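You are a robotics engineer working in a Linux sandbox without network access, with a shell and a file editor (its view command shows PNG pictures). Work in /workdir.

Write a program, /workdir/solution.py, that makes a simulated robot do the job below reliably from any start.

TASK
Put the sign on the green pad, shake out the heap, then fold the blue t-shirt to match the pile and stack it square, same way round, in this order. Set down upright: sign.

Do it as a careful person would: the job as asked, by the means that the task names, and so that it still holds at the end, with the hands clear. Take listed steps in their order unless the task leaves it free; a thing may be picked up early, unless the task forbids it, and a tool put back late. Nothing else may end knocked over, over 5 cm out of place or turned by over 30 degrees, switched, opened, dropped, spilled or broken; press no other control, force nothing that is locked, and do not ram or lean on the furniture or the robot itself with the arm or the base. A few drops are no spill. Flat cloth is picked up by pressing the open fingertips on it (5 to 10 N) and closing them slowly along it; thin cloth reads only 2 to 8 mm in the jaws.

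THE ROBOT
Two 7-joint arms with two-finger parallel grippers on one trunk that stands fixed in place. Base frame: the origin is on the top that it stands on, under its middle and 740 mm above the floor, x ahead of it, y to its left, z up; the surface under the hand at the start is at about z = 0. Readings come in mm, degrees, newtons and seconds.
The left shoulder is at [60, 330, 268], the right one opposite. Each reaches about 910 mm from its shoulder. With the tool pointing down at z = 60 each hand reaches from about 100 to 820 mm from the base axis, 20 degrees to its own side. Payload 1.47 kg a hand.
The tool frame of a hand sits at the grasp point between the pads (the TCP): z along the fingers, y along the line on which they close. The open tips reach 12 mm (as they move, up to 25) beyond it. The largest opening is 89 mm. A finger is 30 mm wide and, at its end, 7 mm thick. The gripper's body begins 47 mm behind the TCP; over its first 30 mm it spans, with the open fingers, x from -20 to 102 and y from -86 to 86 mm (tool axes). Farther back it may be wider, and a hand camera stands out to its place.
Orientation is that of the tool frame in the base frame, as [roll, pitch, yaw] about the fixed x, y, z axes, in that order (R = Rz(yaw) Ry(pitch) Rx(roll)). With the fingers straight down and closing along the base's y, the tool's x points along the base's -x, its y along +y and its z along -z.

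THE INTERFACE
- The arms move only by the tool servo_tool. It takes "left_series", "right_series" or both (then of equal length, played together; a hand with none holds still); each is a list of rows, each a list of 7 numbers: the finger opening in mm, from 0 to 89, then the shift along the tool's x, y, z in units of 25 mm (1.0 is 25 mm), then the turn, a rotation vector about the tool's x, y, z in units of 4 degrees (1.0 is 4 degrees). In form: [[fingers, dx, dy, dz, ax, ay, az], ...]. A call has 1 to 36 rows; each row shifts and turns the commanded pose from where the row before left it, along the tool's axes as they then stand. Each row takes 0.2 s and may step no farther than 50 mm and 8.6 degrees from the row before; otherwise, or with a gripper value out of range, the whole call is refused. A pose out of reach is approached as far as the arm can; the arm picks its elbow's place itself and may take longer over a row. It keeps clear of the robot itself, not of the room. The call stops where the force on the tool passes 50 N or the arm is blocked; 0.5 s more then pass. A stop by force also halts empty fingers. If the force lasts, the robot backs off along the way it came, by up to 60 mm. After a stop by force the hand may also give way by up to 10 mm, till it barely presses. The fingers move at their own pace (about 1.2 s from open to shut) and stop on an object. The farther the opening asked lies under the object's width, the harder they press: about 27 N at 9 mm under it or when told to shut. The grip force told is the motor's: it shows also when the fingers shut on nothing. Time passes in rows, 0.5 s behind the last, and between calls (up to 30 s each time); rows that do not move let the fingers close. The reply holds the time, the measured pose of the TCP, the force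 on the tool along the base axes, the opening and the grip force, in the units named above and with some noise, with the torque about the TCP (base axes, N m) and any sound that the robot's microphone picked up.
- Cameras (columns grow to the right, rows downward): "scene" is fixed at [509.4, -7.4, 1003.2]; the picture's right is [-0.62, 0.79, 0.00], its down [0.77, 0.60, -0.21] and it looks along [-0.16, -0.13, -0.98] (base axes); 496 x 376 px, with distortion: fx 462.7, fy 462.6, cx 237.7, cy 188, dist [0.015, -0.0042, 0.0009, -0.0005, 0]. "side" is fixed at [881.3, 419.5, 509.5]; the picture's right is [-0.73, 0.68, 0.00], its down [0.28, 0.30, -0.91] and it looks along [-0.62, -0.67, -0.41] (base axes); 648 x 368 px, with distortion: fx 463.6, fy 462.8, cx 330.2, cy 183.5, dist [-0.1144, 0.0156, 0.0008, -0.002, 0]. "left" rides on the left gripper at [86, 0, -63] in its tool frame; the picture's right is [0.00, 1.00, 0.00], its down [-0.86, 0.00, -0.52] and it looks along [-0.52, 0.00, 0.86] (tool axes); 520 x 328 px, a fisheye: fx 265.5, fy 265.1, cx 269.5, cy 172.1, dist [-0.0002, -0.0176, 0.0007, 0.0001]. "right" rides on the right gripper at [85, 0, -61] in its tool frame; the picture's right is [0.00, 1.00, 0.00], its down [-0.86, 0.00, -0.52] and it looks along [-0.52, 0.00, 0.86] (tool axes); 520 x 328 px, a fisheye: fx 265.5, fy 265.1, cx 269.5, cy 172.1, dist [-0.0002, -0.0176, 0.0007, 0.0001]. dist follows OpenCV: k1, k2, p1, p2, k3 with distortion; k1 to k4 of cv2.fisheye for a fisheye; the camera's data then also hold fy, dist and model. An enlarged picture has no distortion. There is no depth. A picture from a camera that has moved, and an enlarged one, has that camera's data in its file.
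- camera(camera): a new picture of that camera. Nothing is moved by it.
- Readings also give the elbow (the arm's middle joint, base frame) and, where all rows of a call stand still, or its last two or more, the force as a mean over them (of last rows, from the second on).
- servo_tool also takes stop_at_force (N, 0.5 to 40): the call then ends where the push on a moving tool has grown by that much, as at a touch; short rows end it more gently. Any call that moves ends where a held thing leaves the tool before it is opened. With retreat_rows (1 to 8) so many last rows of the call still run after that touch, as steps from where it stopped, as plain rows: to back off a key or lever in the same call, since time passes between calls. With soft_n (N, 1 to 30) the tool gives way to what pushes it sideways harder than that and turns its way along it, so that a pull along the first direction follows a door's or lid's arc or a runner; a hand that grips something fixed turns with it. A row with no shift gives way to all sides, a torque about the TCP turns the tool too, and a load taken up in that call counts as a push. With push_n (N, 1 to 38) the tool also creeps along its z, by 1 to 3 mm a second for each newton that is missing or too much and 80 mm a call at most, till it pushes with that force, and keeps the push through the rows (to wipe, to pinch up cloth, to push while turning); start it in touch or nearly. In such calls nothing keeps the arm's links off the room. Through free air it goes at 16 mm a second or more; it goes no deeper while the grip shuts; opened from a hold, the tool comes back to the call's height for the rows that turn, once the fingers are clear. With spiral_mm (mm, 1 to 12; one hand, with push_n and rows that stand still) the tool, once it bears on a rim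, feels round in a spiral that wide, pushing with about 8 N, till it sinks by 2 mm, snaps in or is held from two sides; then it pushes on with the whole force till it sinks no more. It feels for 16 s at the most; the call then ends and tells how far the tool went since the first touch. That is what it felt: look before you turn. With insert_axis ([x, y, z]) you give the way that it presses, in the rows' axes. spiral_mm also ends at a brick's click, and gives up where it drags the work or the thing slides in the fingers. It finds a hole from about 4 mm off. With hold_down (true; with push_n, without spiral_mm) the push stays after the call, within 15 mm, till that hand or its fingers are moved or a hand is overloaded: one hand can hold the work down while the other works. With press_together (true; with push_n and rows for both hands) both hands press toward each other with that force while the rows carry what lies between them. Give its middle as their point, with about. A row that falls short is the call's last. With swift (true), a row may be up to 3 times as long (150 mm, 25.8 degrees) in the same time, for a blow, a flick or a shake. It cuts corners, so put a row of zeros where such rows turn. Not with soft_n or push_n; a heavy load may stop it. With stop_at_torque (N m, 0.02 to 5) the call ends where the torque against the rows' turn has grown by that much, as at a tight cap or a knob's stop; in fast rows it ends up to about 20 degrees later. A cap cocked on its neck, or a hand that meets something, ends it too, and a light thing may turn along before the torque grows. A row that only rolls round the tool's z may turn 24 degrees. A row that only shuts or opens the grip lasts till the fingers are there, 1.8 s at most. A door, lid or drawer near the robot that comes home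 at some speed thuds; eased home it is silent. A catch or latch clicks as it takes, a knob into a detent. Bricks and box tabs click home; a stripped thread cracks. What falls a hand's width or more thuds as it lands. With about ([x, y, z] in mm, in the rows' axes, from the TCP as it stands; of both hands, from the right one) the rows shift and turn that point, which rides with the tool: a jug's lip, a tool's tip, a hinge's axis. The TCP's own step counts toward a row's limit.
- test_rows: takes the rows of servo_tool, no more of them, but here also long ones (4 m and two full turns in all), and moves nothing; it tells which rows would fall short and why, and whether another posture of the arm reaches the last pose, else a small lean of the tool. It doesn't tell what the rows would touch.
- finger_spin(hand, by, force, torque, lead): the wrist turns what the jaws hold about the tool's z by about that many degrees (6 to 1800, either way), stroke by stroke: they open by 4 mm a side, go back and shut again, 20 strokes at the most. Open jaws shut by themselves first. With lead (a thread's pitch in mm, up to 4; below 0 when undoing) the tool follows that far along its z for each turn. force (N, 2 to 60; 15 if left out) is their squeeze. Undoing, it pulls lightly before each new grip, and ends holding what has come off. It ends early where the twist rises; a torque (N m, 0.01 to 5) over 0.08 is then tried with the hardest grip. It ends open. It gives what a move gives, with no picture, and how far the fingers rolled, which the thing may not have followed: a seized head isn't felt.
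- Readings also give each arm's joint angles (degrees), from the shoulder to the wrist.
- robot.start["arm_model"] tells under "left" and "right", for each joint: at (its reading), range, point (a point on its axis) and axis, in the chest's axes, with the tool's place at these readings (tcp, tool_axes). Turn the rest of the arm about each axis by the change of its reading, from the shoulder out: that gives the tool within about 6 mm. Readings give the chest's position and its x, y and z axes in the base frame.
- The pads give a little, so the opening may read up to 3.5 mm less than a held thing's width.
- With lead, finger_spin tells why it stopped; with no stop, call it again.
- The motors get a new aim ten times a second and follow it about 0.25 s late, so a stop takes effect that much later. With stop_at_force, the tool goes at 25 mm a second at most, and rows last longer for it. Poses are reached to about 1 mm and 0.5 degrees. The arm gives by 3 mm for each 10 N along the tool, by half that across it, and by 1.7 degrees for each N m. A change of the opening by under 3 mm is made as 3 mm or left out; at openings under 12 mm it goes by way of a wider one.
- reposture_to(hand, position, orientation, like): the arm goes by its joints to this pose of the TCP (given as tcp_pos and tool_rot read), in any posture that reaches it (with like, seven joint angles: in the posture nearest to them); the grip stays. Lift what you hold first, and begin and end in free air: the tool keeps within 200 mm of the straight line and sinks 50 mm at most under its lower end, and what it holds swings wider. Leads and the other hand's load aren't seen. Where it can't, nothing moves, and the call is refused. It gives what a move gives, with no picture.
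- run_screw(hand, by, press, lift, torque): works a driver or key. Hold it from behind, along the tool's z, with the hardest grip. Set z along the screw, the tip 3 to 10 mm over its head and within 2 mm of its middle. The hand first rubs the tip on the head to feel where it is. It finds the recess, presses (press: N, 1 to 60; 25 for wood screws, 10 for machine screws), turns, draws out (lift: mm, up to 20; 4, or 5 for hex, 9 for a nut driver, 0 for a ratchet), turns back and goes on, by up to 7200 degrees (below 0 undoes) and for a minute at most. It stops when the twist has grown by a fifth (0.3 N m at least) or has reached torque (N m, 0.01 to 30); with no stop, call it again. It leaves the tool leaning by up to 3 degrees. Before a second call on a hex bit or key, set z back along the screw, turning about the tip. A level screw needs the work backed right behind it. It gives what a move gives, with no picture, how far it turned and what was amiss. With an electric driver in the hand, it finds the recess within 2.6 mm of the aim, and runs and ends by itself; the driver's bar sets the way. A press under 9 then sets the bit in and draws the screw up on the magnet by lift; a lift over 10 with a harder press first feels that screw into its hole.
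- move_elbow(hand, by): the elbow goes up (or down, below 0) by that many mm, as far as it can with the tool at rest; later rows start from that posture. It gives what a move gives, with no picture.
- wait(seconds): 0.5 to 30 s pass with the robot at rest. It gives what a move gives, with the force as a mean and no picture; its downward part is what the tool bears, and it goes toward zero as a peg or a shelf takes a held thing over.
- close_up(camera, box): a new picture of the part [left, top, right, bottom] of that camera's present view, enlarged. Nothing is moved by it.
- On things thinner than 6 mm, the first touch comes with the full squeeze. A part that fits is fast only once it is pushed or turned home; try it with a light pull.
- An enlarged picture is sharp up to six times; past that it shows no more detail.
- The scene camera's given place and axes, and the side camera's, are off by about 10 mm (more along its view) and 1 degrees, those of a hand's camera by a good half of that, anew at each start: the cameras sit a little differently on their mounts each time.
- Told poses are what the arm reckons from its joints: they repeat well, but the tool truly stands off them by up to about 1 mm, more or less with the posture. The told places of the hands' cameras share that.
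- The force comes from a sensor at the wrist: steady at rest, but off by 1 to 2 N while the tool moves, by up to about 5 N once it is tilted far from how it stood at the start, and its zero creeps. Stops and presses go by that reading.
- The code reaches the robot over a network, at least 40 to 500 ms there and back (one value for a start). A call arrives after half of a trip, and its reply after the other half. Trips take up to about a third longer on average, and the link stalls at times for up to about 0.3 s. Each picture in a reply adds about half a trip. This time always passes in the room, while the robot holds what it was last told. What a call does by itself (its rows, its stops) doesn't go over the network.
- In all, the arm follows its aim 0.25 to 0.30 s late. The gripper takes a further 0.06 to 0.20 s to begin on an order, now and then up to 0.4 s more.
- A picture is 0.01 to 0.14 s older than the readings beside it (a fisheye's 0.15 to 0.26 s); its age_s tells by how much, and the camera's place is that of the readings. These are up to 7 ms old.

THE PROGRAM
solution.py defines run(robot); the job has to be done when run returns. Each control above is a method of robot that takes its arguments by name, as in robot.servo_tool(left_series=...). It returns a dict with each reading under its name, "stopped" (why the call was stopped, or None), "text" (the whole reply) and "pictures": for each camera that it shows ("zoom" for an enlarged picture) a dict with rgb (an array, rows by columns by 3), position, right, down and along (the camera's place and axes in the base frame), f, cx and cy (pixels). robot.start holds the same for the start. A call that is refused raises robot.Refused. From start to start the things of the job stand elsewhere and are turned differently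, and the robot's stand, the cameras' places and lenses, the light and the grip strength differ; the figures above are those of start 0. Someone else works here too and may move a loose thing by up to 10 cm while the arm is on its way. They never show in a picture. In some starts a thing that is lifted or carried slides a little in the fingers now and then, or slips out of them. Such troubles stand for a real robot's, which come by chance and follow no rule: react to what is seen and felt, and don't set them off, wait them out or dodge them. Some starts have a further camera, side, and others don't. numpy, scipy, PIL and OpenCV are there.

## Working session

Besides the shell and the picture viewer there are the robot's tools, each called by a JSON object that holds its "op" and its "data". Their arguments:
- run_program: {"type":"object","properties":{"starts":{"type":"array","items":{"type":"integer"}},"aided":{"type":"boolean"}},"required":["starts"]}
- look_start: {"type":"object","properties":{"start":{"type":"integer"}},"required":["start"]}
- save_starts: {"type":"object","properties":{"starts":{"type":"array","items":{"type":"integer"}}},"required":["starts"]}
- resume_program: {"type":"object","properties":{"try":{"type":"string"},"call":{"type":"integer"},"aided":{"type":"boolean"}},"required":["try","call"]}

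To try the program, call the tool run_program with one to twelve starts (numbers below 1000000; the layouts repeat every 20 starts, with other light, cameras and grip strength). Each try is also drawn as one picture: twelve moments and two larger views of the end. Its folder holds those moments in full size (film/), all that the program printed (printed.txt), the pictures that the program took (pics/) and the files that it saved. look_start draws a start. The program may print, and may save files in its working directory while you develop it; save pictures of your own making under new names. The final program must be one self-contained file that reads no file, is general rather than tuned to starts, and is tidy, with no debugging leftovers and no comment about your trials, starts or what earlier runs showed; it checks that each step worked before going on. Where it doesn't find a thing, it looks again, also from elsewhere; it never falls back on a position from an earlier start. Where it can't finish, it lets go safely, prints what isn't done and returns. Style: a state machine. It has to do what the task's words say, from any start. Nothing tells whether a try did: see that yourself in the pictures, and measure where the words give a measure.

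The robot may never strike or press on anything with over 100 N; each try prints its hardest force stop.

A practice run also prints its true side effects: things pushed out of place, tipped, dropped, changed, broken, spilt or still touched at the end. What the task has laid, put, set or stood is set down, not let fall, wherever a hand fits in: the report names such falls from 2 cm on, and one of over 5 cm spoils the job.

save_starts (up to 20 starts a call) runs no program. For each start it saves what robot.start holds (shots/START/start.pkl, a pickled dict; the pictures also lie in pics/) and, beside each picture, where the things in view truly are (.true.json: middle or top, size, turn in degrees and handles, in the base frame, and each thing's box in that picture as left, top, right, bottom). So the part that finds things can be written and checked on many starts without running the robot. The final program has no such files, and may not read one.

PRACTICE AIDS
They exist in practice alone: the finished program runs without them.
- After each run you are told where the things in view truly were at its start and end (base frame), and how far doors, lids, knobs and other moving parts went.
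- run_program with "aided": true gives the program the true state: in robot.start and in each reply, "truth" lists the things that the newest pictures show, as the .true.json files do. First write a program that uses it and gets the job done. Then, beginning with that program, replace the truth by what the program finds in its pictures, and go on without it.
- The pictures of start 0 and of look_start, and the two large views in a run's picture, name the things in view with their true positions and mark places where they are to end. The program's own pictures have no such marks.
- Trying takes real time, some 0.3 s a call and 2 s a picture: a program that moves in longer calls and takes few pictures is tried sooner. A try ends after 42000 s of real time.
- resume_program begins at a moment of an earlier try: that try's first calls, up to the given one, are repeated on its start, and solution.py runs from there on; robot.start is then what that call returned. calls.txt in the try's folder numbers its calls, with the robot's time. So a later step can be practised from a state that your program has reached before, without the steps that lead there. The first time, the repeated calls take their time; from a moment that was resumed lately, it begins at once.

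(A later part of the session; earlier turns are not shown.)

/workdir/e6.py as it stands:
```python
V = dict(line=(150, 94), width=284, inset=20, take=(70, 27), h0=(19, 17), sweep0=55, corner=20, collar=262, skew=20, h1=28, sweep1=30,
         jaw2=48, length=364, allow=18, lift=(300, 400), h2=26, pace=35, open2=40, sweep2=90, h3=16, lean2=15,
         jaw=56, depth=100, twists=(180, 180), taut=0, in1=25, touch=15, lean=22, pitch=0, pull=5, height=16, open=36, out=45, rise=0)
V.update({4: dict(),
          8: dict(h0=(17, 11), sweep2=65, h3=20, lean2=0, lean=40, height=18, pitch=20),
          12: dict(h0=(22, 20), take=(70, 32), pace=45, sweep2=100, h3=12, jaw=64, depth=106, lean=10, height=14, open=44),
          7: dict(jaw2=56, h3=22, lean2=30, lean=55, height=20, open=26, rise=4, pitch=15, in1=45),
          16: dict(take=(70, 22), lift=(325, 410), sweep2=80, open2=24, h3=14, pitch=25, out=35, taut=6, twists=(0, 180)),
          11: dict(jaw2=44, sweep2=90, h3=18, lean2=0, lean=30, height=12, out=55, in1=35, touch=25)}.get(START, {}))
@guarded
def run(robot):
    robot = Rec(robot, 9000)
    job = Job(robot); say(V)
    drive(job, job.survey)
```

```bash
cd /workdir; wc -l src/*.py e6.py; cat src/base.py
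```

```text
  216 src/base.py
   83 src/dev.py
  566 src/job.py
  343 src/see.py
   14 e6.py
 1222 total
"""Puts the sign on its pad, shakes out the heaped t-shirt, folds it like the pile and stacks it there."""
import contextlib
import math

import cv2
import numpy as np
from scipy import ndimage, optimize, signal, spatial
from scipy.spatial.transform import Rotation

# The robot. Lengths are in mm and angles in degrees, in the base frame.
HANDS = ("left", "right")
SIDE = {"left": 1.0, "right": -1.0}
OTHER = {"left": "right", "right": "left"}
SHOULDER = {"left": np.array([60.0, 330.0, 268.0]), "right": np.array([60.0, -330.0, 268.0])}
DOWN = np.diag([-1.0, 1.0, -1.0])
OPEN = 89.0
TIP = 25.0
WRIST = (272.0, 76.0)


def vec(*values):
    return np.array(values, float)


def unit(v):
    v = np.asarray(v, float)
    return v / max(np.linalg.norm(v), 1e-9)


def gap(a, b):
    return math.hypot(a[0] - b[0], a[1] - b[1])


def heading(v):
    return math.degrees(math.atan2(v[1], v[0]))


def toward(degrees):
    return vec(math.cos(math.radians(degrees)), math.sin(math.radians(degrees)))


def wrap(degrees, period=360.0):
    return (degrees + period / 2) % period - period / 2


def turned(points, degrees):
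    c, s = toward(degrees)
    return np.asarray(points, float) @ np.array([[c, s], [-s, c]])


def pose(xy, z, twist, lean=(0.0, 0.0)):
    """Place of the shut fingertips, heading of the hand's camera side, and lean of the fingers from plumb."""
    return vec(xy[0], xy[1], z, twist, lean[0], lean[1])


def tool_axes(p):
    swing = Rotation.from_rotvec([p[5], -p[4], 0], degrees=True)
    return (swing * Rotation.from_euler("z", p[3] - 180, degrees=True)).as_matrix() @ DOWN


def radial(hand, xy):
    return heading(np.asarray(xy[:2]) - SHOULDER[hand][:2])


def wrist_reach(hand, xy, z, lean):
    c, s = toward(lean)
    return math.hypot(max(gap(xy, SHOULDER[hand]) - WRIST[0] * s - WRIST[1] * c, 0),
                      z + WRIST[0] * c - WRIST[1] * s - SHOULDER[hand][2])


def reach(hand, xy, z, twist=None, lean=0.0, limits=(140.0, 615.0)):
    """A pose that leans to or from the shoulder no more than the arm's length asks for."""
    out = radial(hand, xy)
    leans = sorted(lean + np.arange(-30.0, 121.0 - lean, 2.0), key=lambda a: abs(a - lean))
    lengths = np.array([wrist_reach(hand, xy, z, a) for a in leans])
    lean = leans[np.argmin(np.abs(lengths - np.clip(lengths, *limits)))]
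    return pose(xy, z, out if twist is None else twist, toward(out) * lean)


def leaning(hand, xy, z, twist, lean):
    """A pose with a given lean, and as much more away from the shoulder as the arm's length asks for."""
    for more in range(0, 60, 2):
        p = pose(xy, z, twist, lean + more * toward(radial(hand, xy)))
        fingers = tool_axes(p)[:, 2]
        wrist = p[:3] - WRIST[0] * fingers - SHOULDER[hand]
        if math.hypot(wrist @ fingers, np.linalg.norm(np.cross(wrist, fingers)) - WRIST[1]) < 615:
            break
    return p


def twist_for(hand, xy, closing):
    """The twist that shuts the fingers along a heading, with the camera facing away from the shoulder."""
    out = radial(hand, xy)
    return out + wrap(closing + 90 - out, 180)


class Arms:
    """Turns paths of poses into rows and remembers where each hand was sent."""

    def __init__(self, robot):
        self.robot = robot
        self.last = robot.start
        self.grip = {h: OPEN for h in HANDS}
        self.aim = {}
        for h in HANDS:
            twist = radial(h, robot.start[h + "_tcp_pos"]) + SIDE[h] * robot.start[h + "_joint angles"][6]
            self.aim[h] = self.measured(h, twist)

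    def axes(self, hand):
        return Rotation.from_euler("xyz", self.last[hand + "_tool_rot"], degrees=True).as_matrix()

    def measured(self, hand, twist):
        r = self.axes(hand)
        lean = unit(r[:2, 2]) * math.degrees(math.acos(np.clip(-r[2, 2], -1, 1)))
        x = Rotation.from_rotvec([-lean[1], lean[0], 0], degrees=True).apply(r[:, 0])
        tip = np.array(self.last[hand + "_tcp_pos"]) + TIP * r[:, 2]
        return pose(tip, tip[2], twist + wrap(heading(x) - twist), lean)

    def width(self, hand):
        return self.last[hand + "_gripper_width"]

    def unwind(self, hand):
        """Brings an elbow that has swung aside back over its arm; the hand ends where it is."""
        aim, r = self.aim[hand], tool_axes(self.aim[hand])
        out = -SIDE[hand] * radial(hand, aim)
        if abs(self.last[hand + "_joint angles"][0] - out - 20) > 35:
            with contextlib.suppress(self.robot.Refused):
                self.last = self.robot.reposture_to(
                    hand=hand, position=(aim[:3] - TIP * r[:, 2]).tolist(),
                    orientation=Rotation.from_matrix(r).as_euler("xyz", degrees=True).tolist(),
                    like=vec(out + 15, -35, -8, 100, -8, 95, SIDE[hand] * aim[3] + out).tolist())
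            say("   unwind", hand, self.last["text"][:80].replace("\n", " "), np.round(self.last[hand + "_joint angles"]).tolist())  # dev

    def at_height(self, hand, z):
        return reach(hand, self.aim[hand], z, self.aim[hand][3])

    def tracks(self, legs, step):
        """A leg is {hand: pose, "grip": {hand: opening}, "step": mm a row, "rows": least number of rows}."""
        hands = [h for h in HANDS if any(h in leg or h in leg.get("grip", ()) for leg in legs)]
        now = {h: np.append(self.aim[h], self.grip[h]) for h in hands}
        out = {h: [] for h in hands}
        for leg in legs:
            goal = {h: np.append(leg.get(h, now[h][:6]), leg.get("grip", {}).get(h, now[h][6])) for h in hands}
            pace, n = leg.get("step", step), leg.get("rows", 1)
            for h in hands:
                goal[h][2] = max(goal[h][2], 0.0)
                way = [tool_axes(now[h] + (goal[h] - now[h]) * k / 8) for k in range(9)]
                spin = 8 * max(Rotation.from_matrix(r.T @ s).magnitude() for r, s in zip(way, way[1:]))
                n = max(n, math.ceil(np.linalg.norm(goal[h][:3] - now[h][:3]) / pace),
                        math.ceil(math.degrees(spin) / (8.0 if pace <= 45 else min(pace / 4, 23.0))))
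            for h in hands:
                out[h] += [np.append((now[h] + (goal[h] - now[h]) * k / n)[:6], goal[h][6]) for k in range(1, n + 1)]
            now = goal
        return out

    def rows(self, hand, track):
        out, r = [], tool_axes(self.aim[hand])
        p = self.aim[hand][:3] - TIP * r[:, 2]
        for row in track:
            s = tool_axes(row)
            q = row[:3] - TIP * s[:, 2]
            out.append([float(row[6]), *(r.T @ (q - p) / 25).tolist(),
                        *(Rotation.from_matrix(r.T @ s).as_rotvec(degrees=True) / 4).tolist()])
            p, r = q, s
        return out

    def go(self, *legs, step=45.0, **options):
        """Plays the legs and tells whether they ran to their end."""
        if max(leg.get("step", step) for leg in legs) > 45:
            options["swift"] = True
        tracks = self.tracks(legs, step)
        for k in range(0, len(next(iter(tracks.values()))), 36):
            part = {h: t[k:k + 36] for h, t in tracks.items()}
            self.last = self.robot.servo_tool(**{h + "_series": self.rows(h, t) for h, t in part.items()}, **options)
            plain = not self.last["stopped"] and "push_n" not in options and "out of reach" not in self.last["text"]
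            for h, t in part.items():
                real = self.measured(h, t[-1][3])
                miss = np.abs(real - t[-1][:6])
                self.aim[h] = t[-1][:6] if plain and miss[:3].max() < 6 and miss[3:].max() < 2 else real
                self.grip[h] = t[-1][6]
            log(self, "go", list(part))  # dev
            if self.last["stopped"]:
                return False
        return True


class Camera:
    """A picture and its lens; fix is a small turn (degrees) and shift of the camera along its own axes."""

    def __init__(self, picture, fix=np.zeros(6)):
        self.picture = picture
        self.rgb = np.asarray(picture["rgb"])
        axes = np.array([picture["right"], picture["down"], picture["along"]], float)
        self.pos = np.array(picture["position"], float) + fix[3:] @ axes
        self.axes = Rotation.from_rotvec(fix[:3], degrees=True).as_matrix() @ axes
        self.f = vec(picture["f"], picture.get("fy", picture["f"]))
        self.c = vec(picture["cx"], picture["cy"])
        self.dist = np.array(picture.get("dist", np.zeros(5)), float)
        self.fisheye = picture.get("model") == "fisheye"

    def project(self, points):
        q = (np.asarray(points, float) - self.pos) @ self.axes.T
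        k = self.dist
        if self.fisheye:
            r = np.hypot(q[..., 0], q[..., 1]) + 1e-9
            t = np.minimum(np.arctan2(r, q[..., 2]), 1.6)
            s = t * np.polyval([k[3], k[2], k[1], k[0], 1], t * t) / r
            x, y = q[..., 0] * s, q[..., 1] * s
        else:
            u, v = (q[..., i] / np.maximum(q[..., 2], 1e-3) for i in (0, 1))
            r2 = np.minimum(u * u + v * v, 1.6)
            g = np.polyval([k[4], k[1], k[0], 1], r2)
            x = u * g + 2 * k[2] * u * v + k[3] * (r2 + 2 * u * u)
            y = v * g + k[2] * (r2 + 2 * v * v) + 2 * k[3] * u * v
        return np.stack([x, y], -1) * self.f + self.c
```

```bash
cd /workdir; cat src/see.py
```

```text
# The top view: a grid over the table.
CELL = 2.0
ORIGIN = vec(-20, -760)
GRID = ORIGIN + CELL * np.moveaxis(np.indices((410, 690)), 0, -1)

# The things. The flat t-shirt's frame has x across it, toward the wearer's left when it lies face up,
# and y from the hem toward the collar, where it is zero.
SIGN_SIZE = vec(80, 26, 40)
PAD_TOP = 6.0
LENGTH = 672.0
HALF_OUTLINE = vec([0, -17], [45, -12], [74, 1], [92, -14], [143, -35], [200, -59], [363, -168], [293, -288],
                   [240, -281], [235, -LENGTH])
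SHOULDER_LINE, SLEEVE_END, HEM_CORNER = HALF_OUTLINE[2:7], HALF_OUTLINE[6], HALF_OUTLINE[-1]
SPOT = vec(0, -236)
OUTLINE = np.vstack([HALF_OUTLINE[::-1], HALF_OUTLINE[1:] * [-1, 1]])
PRINT_AREA = vec([-75, -150], [75, -150], [75, -325], [-75, -325])


def cell(xy):
    return (np.asarray(xy, float)[..., :2] - ORIGIN) / CELL


def sample(layer, xy):
    return ndimage.map_coordinates(layer.astype(np.float32), cell(np.atleast_2d(xy)).T, order=1)


def region(polygon):
    mask = np.zeros(GRID.shape[:2], np.uint8)
    return cv2.fillPoly(mask, [np.rint(cell(polygon)[:, ::-1]).astype(np.int32)], 1) > 0


def morph(mask, operation, radius):
    size = 2 * round(radius / CELL) + 1
    return cv2.morphologyEx(mask.astype(np.uint8), operation,
                            cv2.getStructuringElement(cv2.MORPH_ELLIPSE, (size, size))) > 0


def area(mask):
    return mask.sum() * CELL ** 2


def blobs(mask, least):
    """The connected parts of a mask, their holes filled, the largest first."""
    labels, count = ndimage.label(ndimage.binary_fill_holes(mask))
    sizes = np.bincount(labels.ravel())[1:] * CELL ** 2
    return [labels == k + 1 for k in np.argsort(-sizes) if sizes[k] >= least]


class Box:
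    """A rectangle on the table; its heading is that of its long side."""

    def __init__(self, centre, size, direction):
        self.centre, self.size, self.heading = np.asarray(centre, float), np.asarray(size, float), direction

    @classmethod
    def around(cls, mask):
        centre, size, direction = cv2.minAreaRect(GRID[mask].astype(np.float32))
        return cls(centre, sorted(size)[::-1], wrap(direction + 90 * (size[1] > size[0]), 180))

    def place(self, local):
        return self.centre + turned(local, self.heading)

    def local(self, xy):
        return turned(np.asarray(xy)[..., :2] - self.centre, -self.heading)

    def region(self, margin=0.0):
        return region(self.place(vec([1, 1], [-1, 1], [-1, -1], [1, -1]) * (self.size / 2 + margin)))


def tones(rgb):
    """Blueness, greenness and brightness, as logarithms."""
    r, g, b = np.moveaxis(np.log(np.maximum(rgb, 0) + 4), -1, 0)
    return np.stack([b - r, g - r, (r + g + b) / 3], -1)


def resample(camera, points):
    pixels = camera.project(points).astype(np.float32)
    rgb = cv2.GaussianBlur(camera.rgb.astype(np.float32), (0, 0), 0.6)
    inside = ((pixels > 1) & (pixels < vec(*rgb.shape[1::-1]) - 2)).all(-1)
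    return cv2.remap(rgb, pixels[..., 0], pixels[..., 1], cv2.INTER_CUBIC), inside


def level(xy, z):
    return np.concatenate([xy, np.full(xy.shape[:-1] + (1,), z)], -1)


def table_tone(camera, known=None):
    """The tones of the bare table in a picture; all colours are judged against them."""
    rgb, inside = resample(camera, level(GRID[70:330:2, ::2], 0.0))
    t = tones(rgb)[inside]
    if known is None:
        return np.median(t[t[:, 0] < np.percentile(t[:, 0], 50)], 0)
    t = t[(np.abs(t[:, :2] - known[:2]) < [0.22, 0.1]).all(1)]
    return np.median(t, 0) if len(t) > 300 else known


class TopView:
    """What some pictures show of one level plane, sorted by colour."""

    def __init__(self, cameras, z):
        points = level(GRID, z)
        best, tone = np.zeros(GRID.shape[:2]), np.zeros(points.shape)
        for camera in cameras:
            rgb, inside = resample(camera, points)
            t = tones(rgb) - camera.table
            fingers = morph(morph((t[..., 2] < -1.15) & (t[..., 0] < 0.7), cv2.MORPH_OPEN, 8), cv2.MORPH_DILATE, 8)
            worth = inside * np.where(fingers, 1e-3, 1.0) * (camera.pos[2] - z) ** 2 / \
                np.linalg.norm(points - camera.pos, axis=-1) ** 3
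            tone[worth > best] = t[worth > best]
            best = np.maximum(best, worth)
        blue, green, bright = np.moveaxis(tone, -1, 0)
        self.tone = tone  # dev
        self.bare = (best > 0) & (np.abs(blue) < 0.3) & (np.abs(green) < 0.16) & (bright > -1.2)
        core = morph((blue > 0.8) & (blue - green > 0.46), cv2.MORPH_OPEN, 4)
        self.blue = morph(core, cv2.MORPH_DILATE, 4) & (blue > 0.55)
        self.red = (green < -0.38) & (green < blue / 2 - 0.25)
        self.green = morph((green > 0.26) & (green > blue / 2 + 0.02) & (bright > -1.2), cv2.MORPH_OPEN, 6)
        self.orange = (blue < -0.4) & (green > blue / 2)
        self.pale = (best > 0) & (blue < 0.8) & (bright > -0.45)


def edge_points(mask, step=8.0):
    """Evenly spaced points of a mask's outline, with their outward normals."""
    contours, _ = cv2.findContours(mask.astype(np.uint8), cv2.RETR_EXTERNAL, cv2.CHAIN_APPROX_NONE)
    line = ORIGIN + CELL * max(contours, key=len)[:, 0, ::-1]
    points, normals = along_outline(ndimage.gaussian_filter1d(line, 1.5, axis=0, mode="wrap"), step)
    return points + normals * CELL / 2, normals


def along_outline(polygon, step):
    line = np.vstack([polygon, polygon[:1]])
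    run = np.append(0, np.cumsum(np.linalg.norm(np.diff(line, axis=0), axis=1)))
    at = np.arange(0, run[-1], step)
    points, ahead, behind = (np.stack([np.interp((at + d) % run[-1], run, line[:, i]) for i in (0, 1)], -1)
                             for d in (0, 6, -6))
    sense = np.sign(np.sum(line[:-1, 0] * line[1:, 1] - line[1:, 0] * line[:-1, 1]))
    normals = turned(ahead - behind, -90) * sense
    return points, normals / np.maximum(np.linalg.norm(normals, axis=1, keepdims=True), 1e-9)


MODEL, MODEL_NORMALS = along_outline(OUTLINE, 8.0)


class Cloth:
    """The t-shirt's footprint, and the part of its outline that borders on the bare table."""

    def __init__(self, view, mask):
        self.mask = mask
        inner = morph(mask, cv2.MORPH_ERODE, 10)
        self.ink = view.pale & inner
        self.spot = next((GRID[spot].mean(0) for spot in blobs(view.orange & inner, 400)), None)
        self.outline, normals = edge_points(mask)
        self.free = sample(view.bare, self.outline + 8 * normals) > 0.5
        self.outward = normals
        self.points, self.normals = self.outline[self.free], normals[self.free]

    def edge(self, start, direction, within=60.0):
        """Where a line from inside the cloth leaves it, looking that far to either side of start."""
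        line = start + np.arange(-within, within, 1.0)[:, None] * direction
        inside = sample(self.mask, line) > 0.5
        leaves = np.flatnonzero(inside[:-1] & ~inside[1:])
        return line[min(leaves, key=lambda k: abs(k - within))] if len(leaves) else None

    def grab(self, tip):
        """A place just inside a point of the outline, and the way from there into the cloth."""
        inward = unit(GRID[self.mask & (np.linalg.norm(GRID - tip, axis=-1) < 55)].mean(0) - tip)
        return tip + 22 * inward, inward

    def corner(self, near, outward):
        """The grab at the corner that points a given way near a place."""
        return self.grab(max(self.outline, key=lambda p: p @ outward - 3 * max(gap(p, near) - 60, 0)))

    def tips(self):
        """Grabs at the points that stick out of the footprint, the most marked first."""
        depth = ndimage.distance_transform_edt(self.mask) * CELL
        core = GRID[depth >= min(70.0, 0.7 * depth.max())]
        out, nearest = spatial.cKDTree(core).query(self.outline)
        peaks = np.flatnonzero(out == ndimage.maximum_filter1d(out, 15, mode="wrap"))
        return [self.grab(self.outline[k]) for k in sorted(peaks, key=lambda k: -out[k])]


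class Lie:
    """The flat t-shirt's outline, or a part of it, laid where it best meets the visible edges of the cloth."""

    def __init__(self, cloth, origin, turn, part=1.0, spot_weight=3.0):
        self.cloth, self.origin, self.turn = cloth, np.array(origin, float), float(turn)
        tree = spatial.cKDTree(np.hstack([cloth.points, 25 * cloth.normals]))
        for tolerance in (26, 20, 15, 12, 12):
            points, normals = self.place(MODEL), turned(MODEL_NORMALS, self.turn)
            distance, k = tree.query(np.hstack([points, 25 * normals]))
            goals, weight = cloth.points[k], np.maximum(1 - (distance / tolerance) ** 2, 0) * part
            if cloth.spot is not None:
                points, goals = np.vstack([points] + [self.place(SPOT)] * 2), np.vstack([goals] + [cloth.spot] * 2)
                normals = np.vstack([normals, np.eye(2)])
                weight = np.append(weight, [spot_weight * max(self.spot_match(), 0)] * 2)
            pivot = np.average(points, 0, weight + 1e-6)
            slope = np.column_stack([normals, np.sum(turned(points - pivot, 90) * normals, 1) / 200]) * weight[:, None]
            miss = np.sum((goals - points) * normals, 1) * weight
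            move = np.linalg.solve(slope.T @ slope + 0.3 * np.eye(3), slope.T @ miss)
            self.origin = pivot + move[:2] + turned(self.origin - pivot, math.degrees(move[2] / 200))
            self.turn = wrap(self.turn + math.degrees(move[2] / 200))
        distance, _ = tree.query(np.hstack([self.place(MODEL), 25 * turned(MODEL_NORMALS, self.turn)]))
        self.met = distance < 18
        self.stray = area(cloth.mask & ~morph(region(self.place(OUTLINE)), cv2.MORPH_DILATE, 14))
        self.face_up = area(cloth.ink & region(self.place(PRINT_AREA))) > 500
        self.score = 8 * np.maximum(1 - (distance / 20) ** 2, 0).sum() - self.stray / 60 + 150 * self.spot_match()

    def place(self, local):
        return self.origin + turned(local, self.turn)

    def local(self, xy):
        return turned(np.asarray(xy)[..., :2] - self.origin, -self.turn)

    def spot_match(self):
        return 0.0 if self.cloth.spot is None else max(1 - (gap(self.place(SPOT), self.cloth.spot) / 60) ** 2, -1)

    def shows(self, local, radius):
        """The share of the outline near a point of the flat t-shirt that is seen where it should be."""
        return self.met[np.linalg.norm(MODEL - local, axis=1) < radius].mean()

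    def covered(self, half_width, top, bottom):
        """The share of a stripe down the t-shirt's middle in which there is cloth."""
        stripe = vec([-half_width, top], [half_width, top], [half_width, bottom], [-half_width, bottom])
        return self.cloth.mask[region(self.place(stripe))].mean()

    def at_shoulders(self):
        """The fit of the shoulders alone, since cloth shears."""
        return Lie(self.cloth, self.origin, self.turn, MODEL[:, 1] > -110, 0.5)

    @classmethod
    def find(cls, cloth, possible=lambda lie: True):
        if len(cloth.points) < 20:
            return None
        middle = cloth.points.mean(0)
        votes = np.zeros((90, 120, 120), np.float32)
        pivot = vec(0, -LENGTH / 2)
        for k in range(90):
            i, j = np.nonzero(turned(MODEL_NORMALS, 4 * k) @ cloth.normals.T > 0.96)
            bins = np.rint((cloth.points[j] - turned(MODEL[i] - pivot, 4 * k) - middle) / 8 + 60).astype(int)
            bins = bins[((bins >= 0) & (bins < 120)).all(1)]
            np.add.at(votes[k], (bins[:, 0], bins[:, 1]), 1)
        votes = ndimage.gaussian_filter(votes, (0.5, 1, 1), mode="wrap")
        peaks = np.argwhere((votes == ndimage.maximum_filter(votes, (5, 7, 7), mode="wrap")) & (votes > 0))
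        peaks = sorted(peaks, key=lambda p: -votes[tuple(p)])[:24]
        seeds = [(middle + (p[1:] - 60) * 8 - turned(pivot, 4 * p[0]), 4 * p[0]) for p in peaks]
        if cloth.spot is not None:
            seeds += [(cloth.spot - turned(SPOT, turn), turn) for turn in range(-12, 61, 6)]
        return max(filter(possible, (cls(cloth, *seed) for seed in seeds)), key=lambda lie: lie.score, default=None)


class Packet(Box):
    """The rectangle of a partly or wholly folded t-shirt; its heading is toward the collar."""

    def __init__(self, cloth, direction):
        for _ in range(3):
            points, normals = turned(cloth.outline, -direction), turned(cloth.outward, -direction)
            sides = [points[normals[:, 1] * side > 0.9] for side in (1, -1)]
            direction += math.degrees(np.mean([np.polyfit(*side.T, 1)[0] for side in sides if len(side) > 5] or 0))
        left, right = (np.median(side[:, 1]) for side in sides)
        top, bottom = points[:, 0].max(), np.median(points[normals[:, 0] < -0.9, 0])
        super().__init__(turned([top + bottom, left + right], direction) / 2, (top - bottom, left - right), direction)
        self.excess = (np.abs(self.local(cloth.outline)) - self.size / 2).max()

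    def below_collar(self, distance, aside=0.0):
        return self.place((self.size[0] / 2 - distance, aside))


class Eyes:
    """The hands' cameras, and what is learnt about their mounts."""

    def __init__(self, arms):
        self.arms = arms
        self.fix = {h: np.zeros(6) for h in HANDS}
        self.table = {h: None for h in HANDS}
        self.mount = {}
        for h in HANDS:
            camera, r = Camera(arms.robot.start["pictures"][h]), arms.axes(h)
            self.mount[h] = (r.T @ (camera.pos - arms.aim[h][:3]), camera.axes @ r)

    def camera(self, hand, picture):
        camera = Camera(picture, self.fix[hand])
        if self.table[hand] is None:
            self.table[hand] = table_tone(camera)
        camera.table = table_tone(camera, self.table[hand])
        return camera

    def look(self, hand):
        return self.camera(hand, self.arms.robot.camera(camera=hand)["pictures"][hand])

    def look_from(self, poses, *before):
        self.arms.go(*before, {**poses, "step": 110}, {"rows": 2})
        return [self.look(h) for h in poses]

    def over(self, hand, xy, z=520.0):
        """A pose from which the camera looks down on a place, clear of the fingers."""
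        lean = np.clip((gap(xy, SHOULDER[hand]) - 170) / 8, 8, 24)
        beyond = (z + 105) * math.tan(math.radians(24 - lean)) - toward(lean) @ [86, -88]
        return reach(hand, np.asarray(xy[:2]) + toward(radial(hand, xy)) * beyond, z, lean=lean)

    def aimed(self, hand, place, twist, target, aside):
        """The pose at a place that shows a target at a given offset from the picture's middle."""
        offset, axes = self.mount[hand]

        def miss(lean):
            r = tool_axes(pose(place, place[2], twist, lean))
            return axes @ r.T @ unit(target - place - r @ offset) - unit([*aside, 1])
        return pose(place, place[2], twist, optimize.least_squares(miss, toward(twist) * 30).x)

    def calibrate(self, shots, spot):
        """Finds how the cameras sit on their mounts from many views of one spot; returns the spot's place."""
        seen = [(h, camera.picture, camera.project(found)) for h, camera in shots
                for found in [orange_spot(camera, spot)] if found is not None]
        spread = np.tile(vec(0.5, 0.5, 0.5, 4, 4, 4), 2)

        def misses(x):
            fix = dict(zip(HANDS, x[3:].reshape(2, 6)))
            return np.concatenate([x[3:] / spread] + [(Camera(picture, fix[h]).project(x[:3]) - pixel) / 0.5
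                                                      for h, picture, pixel in seen])
        if len(seen) < 6:
            return None
        x = optimize.least_squares(misses, np.append(spot, np.zeros(12)), loss="soft_l1", f_scale=3).x
        self.fix = dict(zip(HANDS, x[3:].reshape(2, 6)))
        say("calib", len(seen), x.round(2).tolist(), np.abs(misses(x)[12:]).max() * .5, np.std(misses(x)[12:]) * .5)  # dev
        return x[:3]


def orange_spot(camera, near, within=60):
    """The middle of the print's orange spot, on the level of the point near which it is sought."""
    patch = near[:2] + np.moveaxis(np.indices((2 * within + 1,) * 2), 0, -1) - within
    rgb, inside = resample(camera, level(patch, near[2]))
    t = tones(rgb) - camera.table
    labels, count = ndimage.label(inside & (t[..., 0] < 0.1))
    warm = rgb[..., 0] - rgb[..., 2]
    for k in 1 + np.argsort(-np.bincount(labels.ravel())[1:]):
        spot = labels == k
        halo = ndimage.binary_dilation(spot, iterations=7)
        rim = ndimage.binary_dilation(halo, iterations=3) & ~halo
        if 150 < spot.sum() < 2000 and inside[rim].all() and (t[rim, 0] > 0.6).mean() > 0.85:
            weight = np.clip((warm[halo] - np.median(warm[rim])) / (warm[spot].max() - np.median(warm[rim])), 0.25, 0.75)
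            return np.append(np.average(patch[halo], 0, weight - 0.25), near[2])
    return None
```

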